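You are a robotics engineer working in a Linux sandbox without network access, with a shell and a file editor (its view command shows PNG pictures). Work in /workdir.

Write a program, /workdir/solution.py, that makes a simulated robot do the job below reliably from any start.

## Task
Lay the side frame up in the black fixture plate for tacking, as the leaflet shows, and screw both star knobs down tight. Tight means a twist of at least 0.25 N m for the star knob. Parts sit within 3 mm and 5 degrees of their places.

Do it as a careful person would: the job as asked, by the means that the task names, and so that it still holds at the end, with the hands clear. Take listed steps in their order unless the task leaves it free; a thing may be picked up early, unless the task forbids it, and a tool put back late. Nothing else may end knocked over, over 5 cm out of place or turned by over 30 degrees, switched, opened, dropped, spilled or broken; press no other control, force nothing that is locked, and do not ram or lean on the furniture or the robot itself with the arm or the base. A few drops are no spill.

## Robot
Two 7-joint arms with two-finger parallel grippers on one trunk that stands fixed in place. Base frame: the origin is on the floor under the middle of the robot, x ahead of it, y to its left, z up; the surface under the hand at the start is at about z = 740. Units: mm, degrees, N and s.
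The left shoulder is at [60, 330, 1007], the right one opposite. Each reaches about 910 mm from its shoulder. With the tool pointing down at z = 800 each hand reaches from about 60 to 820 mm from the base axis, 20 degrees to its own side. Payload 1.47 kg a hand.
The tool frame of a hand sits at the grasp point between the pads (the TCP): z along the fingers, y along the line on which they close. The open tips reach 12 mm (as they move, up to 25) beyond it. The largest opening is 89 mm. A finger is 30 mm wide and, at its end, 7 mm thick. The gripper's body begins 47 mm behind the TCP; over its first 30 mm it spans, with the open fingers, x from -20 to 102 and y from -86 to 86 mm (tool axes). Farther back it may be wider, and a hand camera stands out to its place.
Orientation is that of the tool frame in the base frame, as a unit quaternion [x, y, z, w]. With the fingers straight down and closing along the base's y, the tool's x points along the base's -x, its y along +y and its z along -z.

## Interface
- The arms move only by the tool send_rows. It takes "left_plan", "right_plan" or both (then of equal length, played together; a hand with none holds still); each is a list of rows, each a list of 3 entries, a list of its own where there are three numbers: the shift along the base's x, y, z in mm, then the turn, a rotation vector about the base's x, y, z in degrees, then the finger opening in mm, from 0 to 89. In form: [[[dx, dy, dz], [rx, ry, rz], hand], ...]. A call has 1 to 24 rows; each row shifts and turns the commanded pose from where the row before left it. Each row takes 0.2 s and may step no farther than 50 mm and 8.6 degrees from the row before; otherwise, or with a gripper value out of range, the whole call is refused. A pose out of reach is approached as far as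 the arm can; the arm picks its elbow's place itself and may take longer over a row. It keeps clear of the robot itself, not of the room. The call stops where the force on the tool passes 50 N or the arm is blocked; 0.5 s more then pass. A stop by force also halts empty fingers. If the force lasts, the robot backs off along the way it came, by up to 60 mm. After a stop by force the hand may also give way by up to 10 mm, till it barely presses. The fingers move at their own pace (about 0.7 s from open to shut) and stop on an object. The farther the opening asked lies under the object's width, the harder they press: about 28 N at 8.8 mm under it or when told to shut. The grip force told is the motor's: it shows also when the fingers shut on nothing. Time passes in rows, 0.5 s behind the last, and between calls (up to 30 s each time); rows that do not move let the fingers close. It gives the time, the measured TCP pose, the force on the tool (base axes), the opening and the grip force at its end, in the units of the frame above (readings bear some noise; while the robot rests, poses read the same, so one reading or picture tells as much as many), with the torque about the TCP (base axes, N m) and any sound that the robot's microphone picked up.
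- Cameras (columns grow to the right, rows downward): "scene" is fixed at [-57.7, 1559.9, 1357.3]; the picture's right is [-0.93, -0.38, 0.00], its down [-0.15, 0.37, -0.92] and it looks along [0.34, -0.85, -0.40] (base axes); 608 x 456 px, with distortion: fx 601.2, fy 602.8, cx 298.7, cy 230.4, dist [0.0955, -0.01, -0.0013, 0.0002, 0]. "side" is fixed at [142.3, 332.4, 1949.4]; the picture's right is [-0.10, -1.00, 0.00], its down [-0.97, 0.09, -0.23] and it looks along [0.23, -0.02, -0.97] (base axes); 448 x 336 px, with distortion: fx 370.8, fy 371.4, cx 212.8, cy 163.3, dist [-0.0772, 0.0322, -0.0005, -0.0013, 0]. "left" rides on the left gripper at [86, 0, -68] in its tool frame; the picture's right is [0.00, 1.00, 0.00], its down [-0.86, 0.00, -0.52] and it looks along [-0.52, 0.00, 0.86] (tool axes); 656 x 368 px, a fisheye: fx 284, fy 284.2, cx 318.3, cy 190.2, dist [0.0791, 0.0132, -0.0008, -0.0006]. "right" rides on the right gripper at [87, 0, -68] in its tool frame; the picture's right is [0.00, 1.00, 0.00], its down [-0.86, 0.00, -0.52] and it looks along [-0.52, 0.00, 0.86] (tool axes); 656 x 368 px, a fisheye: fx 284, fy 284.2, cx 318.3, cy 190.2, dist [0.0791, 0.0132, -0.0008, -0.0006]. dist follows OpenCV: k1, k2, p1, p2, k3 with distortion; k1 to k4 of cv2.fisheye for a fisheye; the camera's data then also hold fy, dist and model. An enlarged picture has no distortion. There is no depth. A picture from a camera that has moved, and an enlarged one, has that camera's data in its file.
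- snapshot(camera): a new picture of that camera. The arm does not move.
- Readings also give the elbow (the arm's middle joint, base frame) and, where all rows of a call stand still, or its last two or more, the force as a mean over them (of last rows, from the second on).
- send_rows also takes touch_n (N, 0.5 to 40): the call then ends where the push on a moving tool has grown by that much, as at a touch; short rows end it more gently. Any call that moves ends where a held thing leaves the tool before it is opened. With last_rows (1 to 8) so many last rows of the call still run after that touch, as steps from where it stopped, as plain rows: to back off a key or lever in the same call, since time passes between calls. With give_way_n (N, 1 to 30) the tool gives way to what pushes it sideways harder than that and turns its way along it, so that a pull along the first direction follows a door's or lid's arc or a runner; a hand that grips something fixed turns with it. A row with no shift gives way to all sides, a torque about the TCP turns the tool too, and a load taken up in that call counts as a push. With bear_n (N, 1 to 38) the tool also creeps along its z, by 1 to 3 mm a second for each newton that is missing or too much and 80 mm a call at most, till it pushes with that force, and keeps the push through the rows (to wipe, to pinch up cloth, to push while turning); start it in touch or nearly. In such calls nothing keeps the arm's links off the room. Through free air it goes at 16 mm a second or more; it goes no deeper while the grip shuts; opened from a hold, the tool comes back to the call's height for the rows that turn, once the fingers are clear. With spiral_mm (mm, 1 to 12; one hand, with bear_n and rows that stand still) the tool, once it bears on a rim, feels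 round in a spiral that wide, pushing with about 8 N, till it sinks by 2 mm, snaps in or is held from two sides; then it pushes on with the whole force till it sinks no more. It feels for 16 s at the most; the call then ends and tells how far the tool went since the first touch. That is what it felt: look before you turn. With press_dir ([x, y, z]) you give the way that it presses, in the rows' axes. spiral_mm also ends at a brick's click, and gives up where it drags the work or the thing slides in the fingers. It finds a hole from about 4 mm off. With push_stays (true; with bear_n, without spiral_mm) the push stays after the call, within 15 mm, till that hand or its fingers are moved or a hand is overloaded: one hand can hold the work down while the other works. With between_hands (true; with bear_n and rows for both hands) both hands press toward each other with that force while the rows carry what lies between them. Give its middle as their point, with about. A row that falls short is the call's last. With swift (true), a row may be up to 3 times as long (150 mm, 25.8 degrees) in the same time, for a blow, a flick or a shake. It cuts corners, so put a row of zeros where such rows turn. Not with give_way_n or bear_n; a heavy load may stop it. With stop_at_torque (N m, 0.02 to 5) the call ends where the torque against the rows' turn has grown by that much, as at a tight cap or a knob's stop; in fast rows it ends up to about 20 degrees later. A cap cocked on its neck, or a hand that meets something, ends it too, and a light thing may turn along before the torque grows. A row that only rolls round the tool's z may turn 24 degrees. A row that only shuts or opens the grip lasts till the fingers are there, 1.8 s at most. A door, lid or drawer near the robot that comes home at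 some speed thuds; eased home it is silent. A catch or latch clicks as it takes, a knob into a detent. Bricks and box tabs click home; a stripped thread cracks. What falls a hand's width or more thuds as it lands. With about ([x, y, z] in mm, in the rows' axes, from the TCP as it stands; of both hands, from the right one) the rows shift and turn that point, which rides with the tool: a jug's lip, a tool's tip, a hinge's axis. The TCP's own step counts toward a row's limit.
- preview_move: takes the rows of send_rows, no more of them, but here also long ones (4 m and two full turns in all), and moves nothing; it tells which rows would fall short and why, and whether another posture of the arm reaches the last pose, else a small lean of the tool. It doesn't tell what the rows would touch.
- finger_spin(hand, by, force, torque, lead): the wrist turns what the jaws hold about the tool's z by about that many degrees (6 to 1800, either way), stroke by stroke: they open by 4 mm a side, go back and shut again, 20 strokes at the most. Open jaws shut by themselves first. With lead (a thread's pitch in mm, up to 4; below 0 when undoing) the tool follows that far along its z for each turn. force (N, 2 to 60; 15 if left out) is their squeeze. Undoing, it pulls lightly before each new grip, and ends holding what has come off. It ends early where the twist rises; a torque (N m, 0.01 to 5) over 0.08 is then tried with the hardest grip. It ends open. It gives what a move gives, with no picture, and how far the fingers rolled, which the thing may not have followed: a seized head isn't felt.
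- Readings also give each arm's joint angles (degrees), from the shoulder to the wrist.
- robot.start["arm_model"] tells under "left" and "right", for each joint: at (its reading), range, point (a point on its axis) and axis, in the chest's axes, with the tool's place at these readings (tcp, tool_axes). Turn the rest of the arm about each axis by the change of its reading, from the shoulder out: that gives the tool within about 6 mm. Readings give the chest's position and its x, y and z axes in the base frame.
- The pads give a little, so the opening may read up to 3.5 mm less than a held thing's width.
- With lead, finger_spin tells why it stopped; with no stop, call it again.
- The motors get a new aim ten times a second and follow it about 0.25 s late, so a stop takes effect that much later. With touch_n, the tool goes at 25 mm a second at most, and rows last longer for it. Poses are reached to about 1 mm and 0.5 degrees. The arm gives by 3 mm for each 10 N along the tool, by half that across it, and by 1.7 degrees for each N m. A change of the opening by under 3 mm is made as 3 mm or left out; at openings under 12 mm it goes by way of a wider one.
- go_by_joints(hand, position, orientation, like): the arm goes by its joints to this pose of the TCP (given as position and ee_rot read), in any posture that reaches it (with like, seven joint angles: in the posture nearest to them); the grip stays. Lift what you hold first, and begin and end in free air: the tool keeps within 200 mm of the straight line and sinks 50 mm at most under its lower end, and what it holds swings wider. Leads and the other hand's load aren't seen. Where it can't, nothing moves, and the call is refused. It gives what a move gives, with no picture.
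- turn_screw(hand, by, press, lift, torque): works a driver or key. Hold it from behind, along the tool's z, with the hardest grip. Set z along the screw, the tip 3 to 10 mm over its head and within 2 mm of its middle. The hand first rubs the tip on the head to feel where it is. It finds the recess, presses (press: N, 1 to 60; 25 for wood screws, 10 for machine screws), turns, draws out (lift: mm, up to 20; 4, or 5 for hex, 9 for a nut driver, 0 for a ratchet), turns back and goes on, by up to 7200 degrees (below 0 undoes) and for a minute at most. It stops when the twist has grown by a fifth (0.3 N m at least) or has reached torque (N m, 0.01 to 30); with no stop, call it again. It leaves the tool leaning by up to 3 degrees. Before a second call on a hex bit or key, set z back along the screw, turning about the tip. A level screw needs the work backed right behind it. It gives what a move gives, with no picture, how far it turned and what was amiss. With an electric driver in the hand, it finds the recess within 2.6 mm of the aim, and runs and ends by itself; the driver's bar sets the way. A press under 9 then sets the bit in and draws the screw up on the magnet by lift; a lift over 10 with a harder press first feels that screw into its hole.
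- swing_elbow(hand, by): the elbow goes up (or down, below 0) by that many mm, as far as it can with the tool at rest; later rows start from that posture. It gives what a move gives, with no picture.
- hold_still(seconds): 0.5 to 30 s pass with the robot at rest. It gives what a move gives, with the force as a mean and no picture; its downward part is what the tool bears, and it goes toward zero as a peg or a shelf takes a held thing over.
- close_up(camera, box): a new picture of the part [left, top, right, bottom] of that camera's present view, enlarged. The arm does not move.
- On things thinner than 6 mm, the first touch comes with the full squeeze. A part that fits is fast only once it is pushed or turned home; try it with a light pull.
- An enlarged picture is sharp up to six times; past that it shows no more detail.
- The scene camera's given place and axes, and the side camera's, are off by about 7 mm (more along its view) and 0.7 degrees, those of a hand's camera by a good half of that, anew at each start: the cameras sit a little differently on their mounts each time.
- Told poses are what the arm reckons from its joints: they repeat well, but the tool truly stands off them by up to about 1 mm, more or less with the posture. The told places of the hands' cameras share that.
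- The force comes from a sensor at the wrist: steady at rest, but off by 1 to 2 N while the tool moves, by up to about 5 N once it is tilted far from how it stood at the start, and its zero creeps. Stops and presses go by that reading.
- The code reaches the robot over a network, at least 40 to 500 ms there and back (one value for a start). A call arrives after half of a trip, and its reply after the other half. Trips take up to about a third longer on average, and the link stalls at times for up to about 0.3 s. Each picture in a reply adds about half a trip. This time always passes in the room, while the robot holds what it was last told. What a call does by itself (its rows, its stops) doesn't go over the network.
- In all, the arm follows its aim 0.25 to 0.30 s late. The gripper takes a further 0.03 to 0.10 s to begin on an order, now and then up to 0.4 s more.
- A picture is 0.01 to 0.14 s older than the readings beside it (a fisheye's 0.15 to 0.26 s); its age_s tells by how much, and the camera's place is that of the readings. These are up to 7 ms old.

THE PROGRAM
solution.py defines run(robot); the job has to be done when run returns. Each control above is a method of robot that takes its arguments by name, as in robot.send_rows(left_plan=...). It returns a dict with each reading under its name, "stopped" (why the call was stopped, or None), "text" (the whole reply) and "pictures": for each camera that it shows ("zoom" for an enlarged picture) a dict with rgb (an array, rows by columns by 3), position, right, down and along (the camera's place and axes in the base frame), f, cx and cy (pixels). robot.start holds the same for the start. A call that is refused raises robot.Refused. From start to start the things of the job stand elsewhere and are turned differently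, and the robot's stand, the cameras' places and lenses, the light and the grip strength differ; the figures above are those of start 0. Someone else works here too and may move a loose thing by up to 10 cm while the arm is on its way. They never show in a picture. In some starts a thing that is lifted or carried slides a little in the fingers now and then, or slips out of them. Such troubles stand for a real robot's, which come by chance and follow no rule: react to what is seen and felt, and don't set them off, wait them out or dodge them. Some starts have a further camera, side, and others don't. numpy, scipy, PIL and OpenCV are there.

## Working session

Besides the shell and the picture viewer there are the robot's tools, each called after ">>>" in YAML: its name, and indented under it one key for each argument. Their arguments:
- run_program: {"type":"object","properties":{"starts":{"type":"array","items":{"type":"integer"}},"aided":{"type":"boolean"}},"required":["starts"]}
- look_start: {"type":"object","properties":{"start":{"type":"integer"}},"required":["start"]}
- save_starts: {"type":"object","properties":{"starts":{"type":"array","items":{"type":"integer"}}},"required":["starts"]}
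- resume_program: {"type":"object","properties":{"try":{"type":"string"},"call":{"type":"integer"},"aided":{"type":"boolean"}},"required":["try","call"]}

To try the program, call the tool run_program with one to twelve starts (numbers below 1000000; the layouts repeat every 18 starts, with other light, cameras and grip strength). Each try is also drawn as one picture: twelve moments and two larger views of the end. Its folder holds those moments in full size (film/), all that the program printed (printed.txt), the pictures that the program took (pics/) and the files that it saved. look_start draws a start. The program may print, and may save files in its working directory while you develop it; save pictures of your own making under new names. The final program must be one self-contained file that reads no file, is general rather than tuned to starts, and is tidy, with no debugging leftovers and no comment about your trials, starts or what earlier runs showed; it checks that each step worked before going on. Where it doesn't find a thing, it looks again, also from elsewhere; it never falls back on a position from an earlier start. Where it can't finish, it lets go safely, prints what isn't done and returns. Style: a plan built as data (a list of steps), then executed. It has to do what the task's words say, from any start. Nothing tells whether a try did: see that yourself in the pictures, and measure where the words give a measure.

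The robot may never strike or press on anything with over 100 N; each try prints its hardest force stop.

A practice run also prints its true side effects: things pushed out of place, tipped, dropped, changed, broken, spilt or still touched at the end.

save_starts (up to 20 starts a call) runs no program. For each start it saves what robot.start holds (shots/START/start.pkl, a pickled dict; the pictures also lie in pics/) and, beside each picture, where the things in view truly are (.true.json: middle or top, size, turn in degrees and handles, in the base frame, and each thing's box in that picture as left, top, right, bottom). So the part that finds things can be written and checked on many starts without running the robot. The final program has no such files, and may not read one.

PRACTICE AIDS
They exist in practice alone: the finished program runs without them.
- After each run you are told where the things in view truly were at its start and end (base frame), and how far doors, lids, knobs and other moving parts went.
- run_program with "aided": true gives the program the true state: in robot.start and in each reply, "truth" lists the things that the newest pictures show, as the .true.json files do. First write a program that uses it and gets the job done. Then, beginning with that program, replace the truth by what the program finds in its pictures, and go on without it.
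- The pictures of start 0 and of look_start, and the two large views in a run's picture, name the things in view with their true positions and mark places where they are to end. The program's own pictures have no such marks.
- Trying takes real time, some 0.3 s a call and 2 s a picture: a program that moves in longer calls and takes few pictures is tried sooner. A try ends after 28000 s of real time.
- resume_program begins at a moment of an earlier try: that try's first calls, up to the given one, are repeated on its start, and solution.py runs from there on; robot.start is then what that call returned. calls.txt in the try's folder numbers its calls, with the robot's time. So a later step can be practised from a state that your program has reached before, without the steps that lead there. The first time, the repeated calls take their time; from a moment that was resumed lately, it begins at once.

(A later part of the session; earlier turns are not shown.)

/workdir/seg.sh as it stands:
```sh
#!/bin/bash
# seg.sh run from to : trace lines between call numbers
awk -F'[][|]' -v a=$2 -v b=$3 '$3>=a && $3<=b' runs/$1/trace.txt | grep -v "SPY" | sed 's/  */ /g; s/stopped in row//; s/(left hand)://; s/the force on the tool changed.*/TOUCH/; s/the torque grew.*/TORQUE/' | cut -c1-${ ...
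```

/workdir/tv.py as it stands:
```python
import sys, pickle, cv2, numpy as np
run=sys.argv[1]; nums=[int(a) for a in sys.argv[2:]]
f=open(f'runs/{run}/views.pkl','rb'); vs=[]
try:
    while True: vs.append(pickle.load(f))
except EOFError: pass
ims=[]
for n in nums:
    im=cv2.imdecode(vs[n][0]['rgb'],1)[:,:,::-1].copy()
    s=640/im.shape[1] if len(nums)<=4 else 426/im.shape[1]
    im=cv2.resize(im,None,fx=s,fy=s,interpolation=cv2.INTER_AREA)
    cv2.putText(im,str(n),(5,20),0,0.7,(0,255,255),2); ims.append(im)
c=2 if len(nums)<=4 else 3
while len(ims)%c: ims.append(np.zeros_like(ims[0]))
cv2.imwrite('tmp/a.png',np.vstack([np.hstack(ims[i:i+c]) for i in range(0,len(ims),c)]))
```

```bash
cd /workdir && ./seg.sh 019_start15 880 908 160 | grep -v VIEW; python tv.py 019_start15 213 214 215 217
```

```text
[1951|880] FIT refit TUBE view 213 d [-2.08 -0.51 0. 0. 0. 0.19] sup [0.6 1. ]
[1951|880] MOVE cross tube right direct 10.0 pick [ 616.8 -260.9 784. -151.2 0. ] 51 put [584.8 110.6 817. -0.1 0. ] 51
[1954|881] . r [ 617.2 -262.1 838.6 -151.2 0.3] J [ 15 26 -9 105 5 49 -25] F [1.3, 0.3, 0.0] M -0.03 gap 88.7 
[1954|882] FIT refit TUBE view 214 d [ 1.43 -0.08 0. 0. 0. -0.12] sup [0.79 1. ]
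[1955|883] . r [ 617.9 -259.9 839.5 -151.3 0.2] J [ 15 26 -9 104 5 50 -25] F [1.1, 0.3, -0.1] M -0.04 gap 88.7 
[1956|884] . r [ 617.7 -259.9 839.4 -151.2 0.2] J [ 15 26 -9 104 5 50 -25] F [1.1, 0.6, 0.3] M -0.03 gap 50.8 
[1960|885] . r [ 617.8 -260.6 783.4 -151.7 0.3] J [ 14 32 -8 106 6 43 -26] F [1.1, 0.4, 0.2] M -0.02 gap 50.8 
[1961|886] . r [ 617.8 -260.6 783.7 -151.8 0.3] J [ 14 32 -8 106 6 43 -25] F [1.2, 0.5, 0.3] M -0.01 gap 40.0 
[1963|887] . r [ 617.6 -261. 798.9 -151.8 0.3] J [ 14 30 -8 106 6 45 -25] F [1.3, 0.4, -1.3] M -0.03 gap 40.0 
[1968|888] . r [618.7 5.5 823.3 -41. 0.2] J [ 20 46 16 76 -14 60 -101] F [0.9, 0.1, -1.5] M -0.02 gap 40.0 
[1971|889] . r [584.9 111.3 878.9 -0.5 0.3] J [ 28 53 24 56 -20 75 -131] F [1.0, 0.5, -1.3] M -0.02 gap 40.0 
[1973|890] . r [585.4 110.7 866.9 -0. 0.3] J [ 28 53 24 57 -20 73 -131] F [1.0, 0.5, -1.3] M -0.02 gap 40.0 
[1975|891] . r [585.4 110.7 853.4 -0. 0.3] J [ 27 54 24 59 -21 71 -131] F [1.0, 0.3, -1.1] M -0.02 gap 40.0  11 (right hand): TOUCH
[1975|892] FIT measure_slide TUBE view 215 d [0. 0. 5.67 0. 0. 0. ] sup [0.34 0.78]
[1975|892] LOWER cross tube False off [ 0.48 0.15 36.83 0. -0.34 0.08]
[1982|893] . r [582.8 111. 824.9 -0.2 8.9] J [ 27 48 21 75 -27 55 -124] F [-0.4, -0.2, 1.5] M 0.0 gap 40.0  4 (right hand): it sank and bears again, or is held 
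[1983|894] . r [582.8 111.4 824.9 -0.2 8.9] J [ 28 48 21 75 -27 55 -124] F [-0.1, 0.3, -0.1] M -0.03 gap 40.0  4 (right hand): TOUCH
[1983|895] FIT measure_slide TUBE view 216 d [-0. -0. 2.3 -0. -0. 0. ] sup [0.26 0.81]
[1983|895] LOWER cross tube False off [ 4.15 0.76 12.1 0.01 -8.95 -0.15]
[1985|896] . r [583. 111. 866.3 -0.2 8.9] J [ 27 45 22 72 -25 60 -125] F [1.2, 0.5, -1.5] M -0.04 gap 40.0 
[1987|897] . r [585.1 110.7 867.6 -0.2 0. ] J [ 27 53 24 57 -20 73 -131] F [1.1, 0.4, -1.3] M -0.02 gap 40.0 
[1991|898] . r [585.6 111. 835.8 -0.3 0.3] J [ 27 55 24 60 -21 69 -130] F [1.1, 0.5, -1.3] M -0.01 gap 40.0  19 (right hand): TOUCH
[1991|899] FIT measure_slide TUBE view 217 d [ 0. 0. 0.97 0. -0. 0. ] sup [0.22 0.81]
[1991|899] LOWER cross tube False off [ 0.6 0.41 19.19 0.11 -0.23 -0.26]
[1995|900] . r [583.6 111.6 823.8 -0.8 3.7] J [ 27 52 23 67 -23 62 -127] F [0.3, 0.0, 0.5] M 0.0 gap 40.0  4 (right hand): it sank and bears again, or is held f
[1997|901] . r [584. 112. 824. -0.8 3.8] J [ 27 52 23 67 -23 62 -127] F [0.8, 0.5, 0.0] M -0.02 gap 40.0  4 (right hand): TOUCH
[1998|902] . r [583.8 112.1 823.8 -0.8 3.8] J [ 27 52 23 67 -23 62 -127] F [0.7, 0.4, 0.4] M -0.02 gap 40.0  6 (right hand): TOUCH
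[1998|903] FIT measure_slide TUBE view 218 d [ 0. 0. -0.98 0. -0. -0. ] sup [0.17 0.81]
[1998|903] LOWER cross tube False off [ 1.46 1.4 8.62 0.23 -3.78 -0.72]
[2001|904] . r [584.1 112.5 868.9 -0.8 3.9] J [ 27 50 24 64 -22 67 -128] F [1.1, 0.3, -1.1] M -0.03 gap 40.0 
[2002|905] . r [585.2 110.6 867. -0. 0.1] J [ 27 53 24 57 -20 73 -131] F [1.6, 0.6, -1.3] M -0.02 gap 40.0 
[2008|906] . r [585.7 110.5 824. -0.2 0.8] J [ 27 55 24 61 -22 67 -130] F [0.4, 0.4, 0.3] M -0.03 gap 40.0  24 (right hand): TOUCH
[2010|907] . r [585.4 111.1 823.5 -0.2 0.5] J [ 27 55 24 61 -22 67 -130] F [1.0, 0.7, -0.1] M -0.02 gap 40.0  5 (right hand): TOUCH
[2010|907] LOWER cross tube True off [ 0.57 0.46 6.97 0. -0.46 -0.15]
[2011|908] . r [585.5 111.3 823.6 -0.2 0.5] J [ 27 55 24 61 -22 67 -130] F [1.1, 0.3, 0.1] M -0.01 gap 51.1 
```

View /workdir/tmp/a.png

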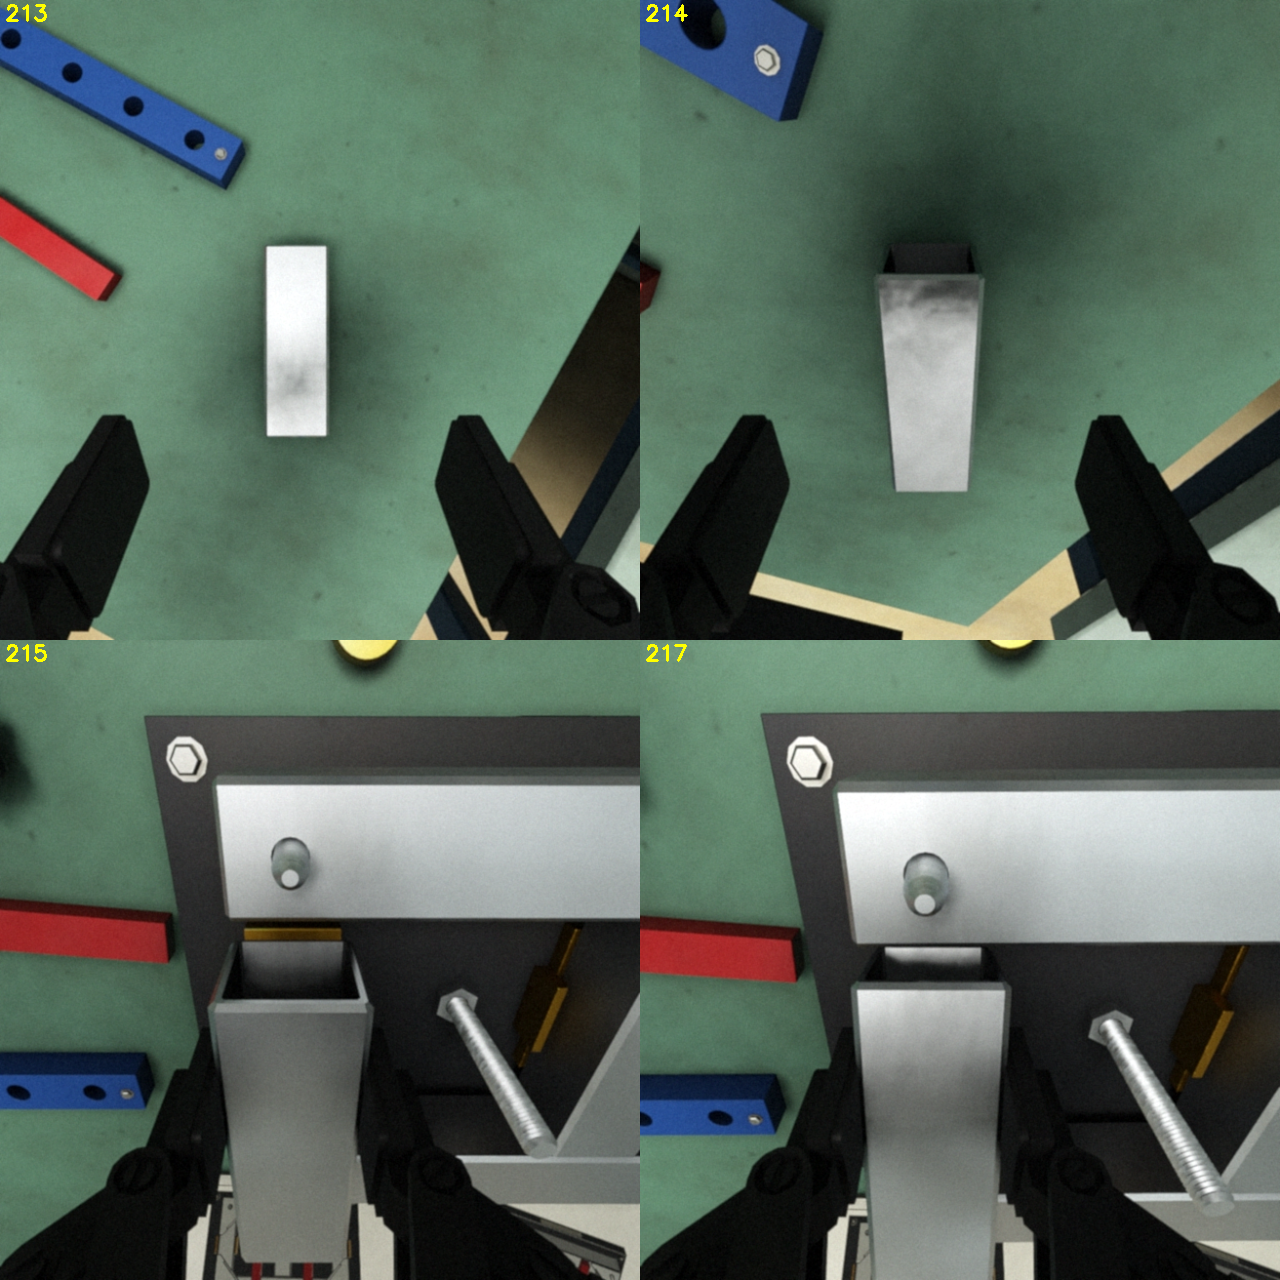

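```bash
cd /workdir && ls && wc -l src/*.py && cat build.sh
```

```text
build.sh
dev.py
ed.py
m0.py
m1.py
m2.py
m3.py
m4.py
mont.py
pics
runs
seg.sh
shots
solution.py
src
start0
t1.py
t10.py
t11.py
t12.py
t13.py
t14.py
t15.py
t16.py
t17.py
t18.py
t19.py
t2.py
t20.py
t21.py
t22.py
t23.py
t24.py
t25.py
t26.py
t3.py
t4.py
t5.py
t6.py
t7.py
t8.py
t9.py
tmp
tr.py
tr.sh
tv.py
x1.py
x2.py
x3.py
x4.py
x5.py
x6.py
xlib.py
  119 src/a_geom.py
  160 src/b_parts.py
  275 src/c_view.py
   91 src/d_kin.py
  292 src/e_hand.py
   99 src/f_tipped.py
   74 src/g_bench.py
  205 src/h_plan.py
  408 src/i_job.py
  125 src/z_debug.py
 1848 total
#!/bin/bash
# build.sh [final] : concatenates src/ into solution.py
cd /workdir
if [ "$1" = final ]; then cat src/[a-y]_*.py > solution.py; else cat src/[a-z]_*.py > solution.py; fi
mkdir -p tmp/b && cd tmp/b && python3 -c "import runpy; runpy.run_path('/workdir/solution.py')" && wc -l /workdir/solution.py
```

```bash
cd /workdir && cat src/a_geom.py src/b_parts.py
```

```text
"""Lays the side frame up in the fixture plate and screws both star knobs down.

The hand cameras survey the bench and are calibrated on the plate. Each part is
then looked at closely, gripped, measured in the fingers over its place, felt
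home and checked. The left hand places everything; what it cannot take straight
from above is first set down within its reach. Units: mm, degrees, N.
"""
from contextlib import suppress
from dataclasses import dataclass, replace
from functools import cached_property, lru_cache
from itertools import islice, product, takewhile

import cv2
import numpy as np
from scipy import ndimage
from scipy.optimize import least_squares
from scipy.spatial import ConvexHull
from scipy.spatial.transform import Rotation

BENCH = 740.0
PLATE_TOP = BENCH + 25.0
FRAME_TOP = BENCH + 73.0
THREAD_PITCH = 1.5


class Trouble(Exception):
    """A step did not work; it may be tried again."""


class Lost(Trouble):
    """A part is not where it was thought to be, but probably near that pose."""

    def __init__(self, message, where):
        super().__init__(message)
        self.where = where[:3, 3]


# ---------------------------------------------------------------- geometry

def frame(x=0.0, y=0.0, z=0.0, yaw=0.0, pitch=0.0, roll=0.0):
    """A 4 x 4 pose: turned about x, then y, then z, then shifted."""
    pose = np.eye(4)
    if yaw or pitch or roll:
        pose[:3, :3] = Rotation.from_euler("ZYX", [yaw, pitch, roll], degrees=True).as_matrix()
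    pose[:3, 3] = x, y, z
    return pose


def nudge(six):
    """The pose given by a shift and a rotation vector, or a pose for each of many."""
    pose = np.tile(np.eye(4), (*six.shape[:-1], 1, 1))
    pose[..., :3, :3] = Rotation.from_rotvec(six[..., 3:], degrees=True).as_matrix()
    pose[..., :3, 3] = six[..., :3]
    return pose


def unit(vectors):
    return vectors / np.maximum(np.linalg.norm(vectors, axis=-1, keepdims=True), 1e-9)


def turn_of(matrix):
    return Rotation.from_matrix(matrix[:3, :3]).as_rotvec(degrees=True)


def apply(pose, points):
    return np.asarray(points, float) @ pose[:3, :3].T + pose[:3, 3]


def apply_each(poses, points):
    return points @ np.swapaxes(poses[:, :3, :3], 1, 2) + poses[:, None, :3, 3]


def raised(pose, height):
    return frame(z=height) @ pose


def between(start, goal, share):
    step = inverse(start) @ goal
    return start @ nudge(share * np.r_[step[:3, 3], turn_of(step)])


def heading(pose):
    """The turn about the vertical, read from the pose's y axis."""
    return np.degrees(np.arctan2(-pose[0, 1], pose[1, 1]))


def lean(pose):
    """The angle between the pose's z axis and the vertical, up or down."""
    return np.degrees(np.arccos(min(1.0, abs(pose[2, 2]))))


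def wrap(angle, period=360.0):
    return (angle + period / 2) % period - period / 2


def apart(a, b):
    """The level distance between two poses."""
    return np.linalg.norm(a[:2, 3] - b[:2, 3])


def within(outline, point):
    """How far the point lies inside the outline."""
    return cv2.pointPolygonTest(outline.astype(np.float32), (float(point[0]), float(point[1])), True)


def distance(a, b):
    """How far two poses differ, with a degree counted as two millimetres."""
    return np.linalg.norm(np.r_[a[:3, 3] - b[:3, 3], 2 * turn_of(inverse(a) @ b)])


inverse = np.linalg.inv
UP = np.array([0, 0, 1.0])
DOWN = frame(pitch=180)


def pointing_down(x, y, z, yaw, tilt=0.0):
    """A tool pose; a positive tilt lifts the camera and turns its view downward."""
    return frame(x, y, z, yaw) @ DOWN @ frame(pitch=tilt)


# ---------------------------------------------------------------- parts

def oblong(length, width, x=0.0, y=0.0):
    return np.array([[-1, -1], [1, -1], [1, 1], [-1, 1]]) * [length / 2, width / 2] + [x, y]


def disc(radius, x=0.0, y=0.0, count=24):
    """A polygon whose sides touch the circle."""
    angle = np.arange(count) * 2 * np.pi / count
    return radius / np.cos(np.pi / count) * np.c_[np.cos(angle), np.sin(angle)] + [x, y]


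def prism(outline, bottom, top):
    return np.array([[x, y, z] for z in (bottom, top) for x, y in outline])


def drum(radius, bottom, top, x=0.0, y=0.0):
    return prism(disc(0.985 * radius, x, y, 12), bottom, top)


def square_tube(length):
    """A 40 mm tube along x, with rounded corners."""
    section = np.array([[20, 17.6], [17.6, 20]])
    section = np.vstack([section @ frame(yaw=yaw)[:2, :2].T for yaw in range(0, 360, 90)])
    return apply(frame(z=20, pitch=90), prism(section, -length / 2, length / 2))


def edge(a, b, front, back, spacing):
    """Points from a to b, each with its stretch of the edge and two directions.

    A point shows where the camera lies towards just one of these directions.
    """
    count = int(np.clip(np.linalg.norm(b - a) / spacing, 1, 24))
    return [[a + (b - a) * (k + 0.5) / count, (b - a) / count, front, back] for k in range(count)]


def rim(outline, z, side=0, pose=np.eye(4)):
    """The edges of a level outline.

    They show from above (side 0), or only where the wall under them faces the
    camera (1) or is turned away from it (-1).
    """
    corners, rows = np.c_[outline, np.full(len(outline), z)], []
    for a, b in zip(corners, np.roll(corners, -1, axis=0)):
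        rows += edge(a, b, side * np.cross(b - a, UP) if side else UP, np.zeros(3), 3)
    return moved(pose, np.array(rows))


def contours(solid):
    """The edges of a prism; they show where they are a part of its silhouette."""
    low, high = np.split(solid, 2)
    axis, rows = unit(high[0] - low[0]), []
    walls = unit(np.cross(np.roll(low, -1, axis=0) - low, axis))
    for k, wall in enumerate(walls):
        rows += edge(low[k - 1], low[k], walls[k - 1], -axis, 7) + edge(high[k - 1], high[k], walls[k - 1], axis, 7)
        rows += edge(low[k], high[k], walls[k - 1], wall, 7)
    return np.array(rows)


def moved(pose, edges):
    edges = edges @ pose[:3, :3].T
    edges[:, 0] += pose[:3, 3]
    return edges


def in_sight(edges, eyes):
    """Which of the edges show from this eye, or from each of several."""
    front, back = (eyes @ edges[:, k].T > np.sum(edges[:, k] * edges[:, 0], axis=1) for k in (2, 3))
    return front ^ back


@dataclass(eq=False)
class Shape:
    """How a thing looks and what room it takes; its origin lies on what it stands on."""
    name: str
    colour: str
    level: float             # height of the faces that show this colour from above
    faces: list              # their outlines; one that lies inside another is a hole
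    edges: list
    solids: list
    period: float = 180.0    # the turn after which it looks the same; 0 if it is round
    rolls: tuple = (0,)      # the same for turns about its x axis
    tints: tuple = ()        # the colours of the solids, where these are other ones

    def __post_init__(self):
        self.edges = np.vstack(self.edges)
        parts = [self.edges] + [contours(solid) for solid in self.solids]
        self.lines = np.vstack(parts)
        self.owners = np.repeat(np.arange(len(parts)) - 1, [len(part) for part in parts])
        self.points = self.lines[self.owners >= 0, 0]
        self.corners = np.vstack(self.solids)
        self.middle = (self.corners.min(axis=0) + self.corners.max(axis=0)) / 2
        self.radius = np.linalg.norm(self.corners[:, :2], axis=1).max()
        self.tints = self.tints or (self.colour,) * len(self.solids)
        self.walls = [np.unique(ConvexHull(solid).equations.round(4), axis=0) for solid in self.solids]

    def drawing(self, eyes):
        """The edges and the silhouette as seen from the eyes: for each line its eye, its number and its ray."""
        eye, number = np.nonzero(in_sight(self.lines, eyes))
        points, owners = self.lines[number, 0], self.owners[number]
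        rays, outer = unit(eyes[eye] - points), np.full(len(eye), True)
        for solid, walls in enumerate(self.walls):
            others = outer & (owners >= 0) & (owners != solid)
            slopes = rays[others] @ walls[:, :3].T + 1e-9
            reach = -(points[others] @ walls[:, :3].T + walls[:, 3]) / slopes
            entry, leaving = np.where(slopes < 0, reach, -np.inf), np.where(slopes > 0, reach, np.inf)
            outer[others] = entry.max(axis=1) > leaving.min(axis=1)
        return eye[outer], number[outer], rays[outer]


@dataclass(eq=False)
class Thing:
    shape: Shape
    pose: np.ndarray
    tipped: bool = False     # it does not stand flat on the bench or the plate
    set_aside: bool = False

    @property
    def solids(self):
        return [apply(self.pose, solid) for solid in self.shape.solids]


SEATS = (140, 0, -140)
STUDS = (62, -62)
CORNERS = ((1, 1), (1, -1), (-1, 1), (-1, -1))
PLATE = Shape(
    "fixture plate", "yellow", 33, [oblong(80, 44, 0, y) for y in SEATS],
    [rim(oblong(230, 380), 25, -1)] + [rim(oblong(80, 41, 0, y), 33) for y in SEATS]
    + [rim(disc(6.25, x, y, 12), 25) for x in (80, -80) for y in range(-140, 141, 70)],
    [prism(oblong(230, 380), 0, 25)] + [prism(oblong(80, 41, 0, y), 25, 33) for y in SEATS]
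    + [prism(oblong(36, 54, 0, y), 25, 45) for y in SEATS]
    + [drum(7, 25, 32, 102 * x, 177 * y) for x, y in CORNERS]
    + [drum(radius, 25, top, 0, y) for y in STUDS for radius, top in ((10, 34), (5, 109))],
    tints=("dark",) + ("yellow",) * 6 + ("metal",) * 8)
RACK = Shape("pin rack", "blue", 20, [oblong(190, 30)], [rim(oblong(190, 30), 20)],
             [prism(oblong(190, 30), 0, 23)])
LEAFLET = Shape("leaflet", "metal", 8, [oblong(10, 420, 5)],
                [rim(oblong(297, 420, 148.5), 0, pose=frame(pitch=-61))],
                [prism(oblong(220 - z / 2.1, 430, 105 + z / 4.2), 0, z + 10) for z in range(0, 270, 10)])
COLUMN = Shape("arm's column", "metal", 0, [], [rim(disc(52), 0)], [drum(52, 0, 360)])

PIN = Shape("pin", "metal", 26, [disc(11)], [rim(disc(10.75), 26), rim(disc(2.5, count=12), 84)],
            [drum(6, 0, 18), drum(11, 18, 26), drum(5, 26, 84)], 0)
RAIL = Shape("rail", "metal", 40, [oblong(318, 36)],
             [rim(oblong(317.4, 36), 40), rim(disc(5.36, 140), 40), rim(disc(5.36, -140), 40)],
             [square_tube(320)], rolls=(0, 180))
TUBE = Shape("cross tube", "metal", 40, [oblong(117, 36)], [rim(oblong(116.4, 36), 40)],
             [square_tube(119)], rolls=(0, 90, 180, 270))
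BLANK = np.array([[-20, -20], [60, -20], [60, -12], [-12, 60], [-20, 60]]) @ frame(yaw=-45)[:2, :2].T
GUSSET = Shape("gusset", "metal", 3, [BLANK, disc(5.4)],
               [rim(BLANK, 3), rim(disc(5.4), 3), rim(oblong(4, 70, 31.9), 22)],
               [prism(BLANK, 0, 3), prism(oblong(4, 70, 31.9), 0, 22)], 360)
BAR = Shape("clamp bar", "red", 14, [oblong(190, 22), disc(5.5)],
            [rim(oblong(190, 22), 14), rim(disc(5.5), 14)], [prism(oblong(190, 22), 0, 14)], rolls=(0, 180))
COLLAR = Shape("collar", "yellow", 12, [disc(12.2)],
               [rim(disc(12.1), 12), rim(disc(5.9), 12)], [drum(12.5, 0, 12)], 0, (0, 180))
STAR = disc(1, count=48) * (19.2 + 1.8 * np.cos(np.arange(48) * np.pi / 4))[:, None]
KNOB = Shape("star knob", "yellow", 24, [disc(5)], [rim(disc(5), 24), rim(STAR, 23, -1), rim(STAR, 11, 1)],
             [drum(11, 0, 11), prism(STAR[::2], 11, 23.5), drum(6, 23.5, 24)], 60, tints=("dark", "dark", "yellow"))
```

```bash
cd /workdir && cat src/e_hand.py
```

```text
def cloud(solids):
    """Points on the bounding boxes of the solids."""
    points = []
    for solid in solids:
        low, high = solid.min(axis=0), solid.max(axis=0)
        counts = np.clip(np.ceil((high - low) / 5), 1, 10).astype(int)
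        shares = np.indices(counts + 1).reshape(3, -1).T / counts
        points.append(low + (high - low) * shares[(shares % 1 == 0).any(axis=1)])
    return np.vstack(points)


@lru_cache(maxsize=None)
def hand_cloud(*openings):
    return np.unique(np.vstack([cloud(gripper(opening)) for opening in openings]), axis=0)


class Relief:
    """The heights of the things on the bench, widened by several margins."""
    chart = Chart([-100, -900], [1200, 1200])
    margins = np.array([0, 1.5, 3, 6, 9, 21])

    def __init__(self, things, outline):
        self.outline, heights = outline, np.full(self.chart.size, BENCH, np.float32)
        for solid in sorted((solid for thing in things for solid in thing.solids), key=lambda solid: solid[:, 2].max()):
            self.chart.paint(heights, solid, solid[:, 2].max())
        sizes = (2 * self.margins / self.chart.step + 1).astype(int)
        self.layers = np.dstack([cv2.dilate(heights, cv2.getStructuringElement(cv2.MORPH_ELLIPSE, (size, size)))
                                 for size in sizes])
        self.cores = cv2.erode(heights, np.ones((5, 5), np.uint8))

    def cells(self, points):
        cells = np.clip(np.round(self.chart.cells(points)).astype(int), 0, np.subtract(self.chart.size, 1))
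        return cells[..., 0], cells[..., 1]

    def height(self, points):
        """The height of what is surely under each point."""
        return self.cores[self.cells(points)]

    def depths(self, points):
        return (self.layers[self.cells(points)] - points[:, 2:]).max(axis=0)

    def room(self, points):
        """The widest margin that the points keep to all sides; below 0 if they touch something."""
        return max(self.margins[self.depths(points) < -0.8], default=-1)

    def lift(self, points):
        """How far the points have to rise to pass everything safely."""
        return self.depths(points)[-1] + 15


class Hand:
    """One arm with its gripper and camera."""
    WIDE = 89.0

    def __init__(self, robot, side):
        self.robot, self.side = robot, side
        self.chain = Chain(robot.start, side)
        self.mount = np.zeros(6)
        self.opening = self.WIDE
        self.part = self.held = None
        self.snags = []
        self.note(robot.start)

    def note(self, reply):
        self.pose = frame(*reply[self.side + "_position"])
        self.pose[:3, :3] = Rotation.from_quat(reply[self.side + "_ee_rot"]).as_matrix()
        self.joints = np.array(reply[self.side + "_joint angles"])
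        self.gap, self.force = reply[self.side + "_opening"], np.linalg.norm(reply[self.side + "_wrist_force"])
        stopped = reply.get("stopped") or ""
        if self.part and ("left the tool" in stopped or self.gap < self.opening + 1.2):
            name, self.part = self.part.shape.name, None
            raise Lost(f"the {name} slipped out of the fingers", self.pose)
        return stopped

    # ---- moving

    def send(self, poses, **options):
        """One call with a row for each pose; tells why it stopped, if it did."""
        rows = [[(b[:3, 3] - a[:3, 3]).tolist(), turn_of(b @ inverse(a)).tolist(), float(self.opening)]
                for a, b in zip([self.pose] + poses, poses)]
        try:
            return self.note(self.robot.send_rows(**{self.side + "_plan": rows}, **options))
        except self.robot.Refused as refusal:
            raise Trouble(f"a move of the {self.side} hand was refused: {refusal}") from refusal

    def follow(self, poses, **options):
        """Moves through the poses, taking them up again where a call fell short; tells why it stopped."""
        hitches = 0
        while poses:
            stopped = self.send(poses[:24], **options)
            if stopped:
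                return stopped
            misses = [distance(self.pose, pose) for pose in poses[:24]]
            if misses[-1] < 5:
                poses = poses[24:]
            elif self.force > 7:
                return "it bears on something"
            elif hitches < 2:
                hitches, nearest = hitches + 1, int(np.argmin(misses))
                poses = self.line(self.pose, poses[nearest]) + poses[nearest + 1:]
            else:
                raise Trouble(f"the {self.side} hand does not reach")
        return ""

    @staticmethod
    def line(start, goal, step=49.0):
        """Evenly spaced poses from start to goal."""
        shift, turn = goal[:3, 3] - start[:3, 3], turn_of(goal @ inverse(start))
        count = int(max(np.linalg.norm(shift) / step, np.linalg.norm(turn) / 8.3)) + 1
        return [between(start, goal, share) for share in np.linspace(0, 1, count + 1)[1:]]

    def drive(self, poses):
        """Follows the poses through free air and comes to rest at the last."""
        legs = zip([self.pose] + poses, poses + poses[-1:])
        stopped = self.follow([pose for start, goal in legs for pose in self.line(start, goal)])
        if stopped:
            raise Trouble(f"the {self.side} hand did not get through: {stopped}")

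    def move(self, goal, step=30.0):
        self.drive(self.line(self.pose, goal, step))

    def feel(self, goals, force, step=4.0):
        """Moves gently through the goals, till it touches something."""
        legs = zip([self.pose] + goals, goals)
        self.follow([pose for start, goal in legs for pose in self.line(start, goal, step)], touch_n=force)

    def settle(self, goal):
        """Creeps up to the goal by halves, since small steps overshoot."""
        for _ in range(3):
            if apart(self.pose, goal) < 0.45:
                break
            self.send([between(self.pose, goal, 0.5)])

    def twist(self, angle, shift, step, **options):
        """Turns about the upright through the TCP; tells whether it was stopped."""
        x, y, z = self.pose[:3, 3]
        shares = np.linspace(0, 1, int(np.ceil(abs(angle) / step)) + 1)[1:]
        return bool(self.follow([frame(x, y, z + t * shift, t * angle) @ frame(-x, -y, -z) @ self.pose
                                 for t in shares], **options))

    def body(self):
        """Points on the hand and on what it holds, in the tool's frame."""
        points = hand_cloud(round(self.gap))
        return np.vstack([points, apply(self.held, cloud(self.part.shape.solids))]) if self.part else points

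    def rise(self, relief):
        """Goes straight up till it is clear of everything."""
        lift = min(relief.lift(apply(self.pose, self.body())), self.chain.headroom(self.pose))
        if lift > 0:
            self.move(raised(self.pose, lift), 15)

    def route(self, goal, relief, pull):
        """A way round the shoulder with its cost, or None.

        An empty hand stays high. A part is carried low, slowly and away from the bench's edges.
        """
        poses, body = self.chain.arc(self.pose, goal, self.joints[6], pull, 30 if self.part else 46), self.body()
        needs = np.array([relief.lift(apply(pose, body)) for pose in poses])
        rooms = np.array([self.chain.headroom(pose) for pose in poses])
        heights = np.array([pose[2, 3] for pose in poses])
        if np.any((np.maximum(needs, 0) > rooms)[1:]) or needs.max() > 280:
            return None
        if self.part:
            floors, count = heights + needs, np.arange(len(poses))
            floors[[0, -1]] = np.maximum(floors, heights)[[0, -1]]
            floors = np.max(floors - 25 * np.maximum(np.abs(count - count[:, None]) - 1, 0), axis=1)
            risk = 3 * np.mean([max(0, 80 - within(relief.outline, pose[:3, 3])) for pose in poses])
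        else:
            floors, risk = np.maximum(heights, np.max((heights + needs)[needs > 0], initial=BENCH)), 0
        lifts = np.minimum(floors - heights, np.maximum(rooms, 0))
        return floors.mean() + risk + abs(pull) / 4, [raised(pose, lift) for pose, lift in zip(poses, lifts)]

    def travel(self, goal, relief):
        """Goes up as far as the way needs, round the shoulder, and down to the goal."""
        routes = [self.route(goal, relief, pull) for pull in (0, 60, -60, 130, -130, 200)]
        if not any(routes):
            raise Trouble(f"the {self.side} hand has no free way")
        _, poses = min(filter(None, routes), key=lambda route: route[0])
        up = self.line(self.pose, poses[0], 30) + poses[:1] if poses[0][2, 3] > self.pose[2, 3] + 1 else []
        down = poses[-1:] + self.line(poses[-1], goal, 30) if poses[-1][2, 3] > goal[2, 3] + 1 else []
        self.drive(up + poses[1:] + down)

    def straighten(self, relief):
        """Brings a drifting elbow back up, where the hand has room for it."""
        joints = self.chain.solve(self.pose)
        if joints is None or abs(self.joints[2]) < 15:
            return
        sweep = [self.chain.forward(self.joints + t * (joints - self.joints))[0] for t in (0.25, 0.5, 0.75)]
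        if all(relief.lift(apply(pose, self.body())) < 0 for pose in sweep):
            orientation = Rotation.from_matrix(self.pose[:3, :3]).as_quat()
            with suppress(self.robot.Refused):
                self.note(self.robot.go_by_joints(hand=self.side, position=self.pose[:3, 3].tolist(),
                                                  orientation=orientation.tolist(), like=joints.tolist()))
            self.send([self.pose])

    def park(self, relief):
        side = self.chain.sense
        self.travel(pointing_down(300, 640 * side, 1070, 130 * side), relief)

    # ---- looking

    def viewpoints(self, point, away, yaw, tilt, relief):
        """Poses from which the camera looks at the point, those nearest to this yaw first."""
        bearing, radius = self.chain.polar(point)
        for shift, turn in product((0, 50, 100, 160), sorted(range(-180, 180, 20), key=abs)):
            aim = self.chain.around(bearing, radius + shift * np.sign(500 - radius))
            pose = pointing_down(*aim, point[2], yaw + turn, tilt)
            pose = pose @ frame(pitch=-31) @ frame(z=-away) @ frame(pitch=31) @ inverse(EYE)
            if (self.chain.headroom(pose) > 60 and self.chain.solve(pose) is not None
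                    and relief.lift(apply(pose, hand_cloud(self.WIDE))) < 0):
                yield pose

    def look_at(self, point, away, relief, yaw, tilt=31.0):
        for goal in islice(self.viewpoints(np.array(point), away, yaw, tilt, relief), 0, 9, 3):
            with suppress(Trouble):
                self.travel(goal, relief)
                self.straighten(relief)
                return self.look()
        raise Trouble(f"the {self.side} hand cannot look there")

    def look(self):
        if not self.part and self.opening != self.WIDE:
            self.set_fingers(self.WIDE)
        picture = self.robot.close_up(camera=self.side, box=[144, 0, 512, 368])["pictures"]["zoom"]
        return View(picture, self.pose, self.gap, self.mount)

    # ---- holding

    def set_fingers(self, opening):
        self.opening = opening
        self.send([self.pose])

    def shut_on(self, part):
        self.set_fingers(max(0, part.width - 12))
        if not part.width - 4.5 < self.gap < part.width + 4.5:
            raise Lost(f"the fingers did not shut on the {part.shape.name}", self.pose)

    def grasp(self, part, goal, grip):
        """Shuts the fingers on the part; they centre it between them."""
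        self.shut_on(part)
        x, _, z = apply(inverse(self.pose), goal[:3, 3])
        self.part, self.held = part, frame(x, 0, z) @ inverse(grip)

    def release(self, opening):
        self.part = None
        self.set_fingers(opening)

    def holding_at(self, pose):
        """The tool's pose that brings the held part to this pose."""
        return pose @ inverse(self.held)

    def height_over(self, seat):
        return (self.pose @ self.held)[2, 3] - seat[2, 3]

    def measure_slide(self):
        """Sees how far the part has slid down between the pads."""
        view, edges, pose = self.look(), self.part.shape.edges, raised(self.pose @ self.held, -5)
        pose = fit([view], edges, pose, [0, 0, 9, 0, 0, 0], frame(*pose[:3, 3]))
        if support([view], edges, pose)[0] > 0.35:
            self.held = inverse(self.pose) @ pose

    def lower(self, seat):
        """Lowers the held part till it bears; tells whether it is then down on its seat."""
        self.feel([raised(self.pose, -self.height_over(seat) - 5)], 6, 2)
        if 2 < self.height_over(seat) < 9:
            self.feel([raised(self.pose, -self.height_over(seat) - 2)], 12, 2)
        if self.height_over(seat) > 7:
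            self.measure_slide()
        return self.height_over(seat) < 7

    def feel_round(self):
        self.send([self.pose] * 4, bear_n=10, spiral_mm=4, press_dir=[0, 0, -1])

    def screw_down(self, floor):
        """Turns the held knob clockwise, stroke by stroke, till it is tight; the TCP stays above the floor."""
        knob, top, turned = self.part, self.pose, 0.0
        self.part = None
        while turned < 4000:
            start, room = self.pose, 160 + self.chain.sense * self.joints[6]
            sweep = knob.shape.period * (room // knob.shape.period)
            height = top[2, 3] - THREAD_PITCH * (turned + sweep) / 360
            sink = np.clip(start[2, 3] - max(height, floor), 0, 2)
            stiff = self.twist(-sweep, -sink, 20 if height > floor + 2 else 8, stop_at_torque=0.4)
            turned += (heading(start) - heading(self.pose) + 20) % 360 - 20
            if stiff and self.twist(-16, 0, 2, stop_at_torque=0.25):
                return
            self.set_fingers(knob.width + 14)
            room = 160 - self.chain.sense * self.joints[6]
            self.twist(knob.shape.period * (room // knob.shape.period), 0, 22)
            self.settle(frame(*top[:2, 3], self.pose[2, 3], heading(self.pose)) @ DOWN)
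            self.shut_on(knob)
        raise Trouble(f"the {knob.shape.name} does not tighten")
```

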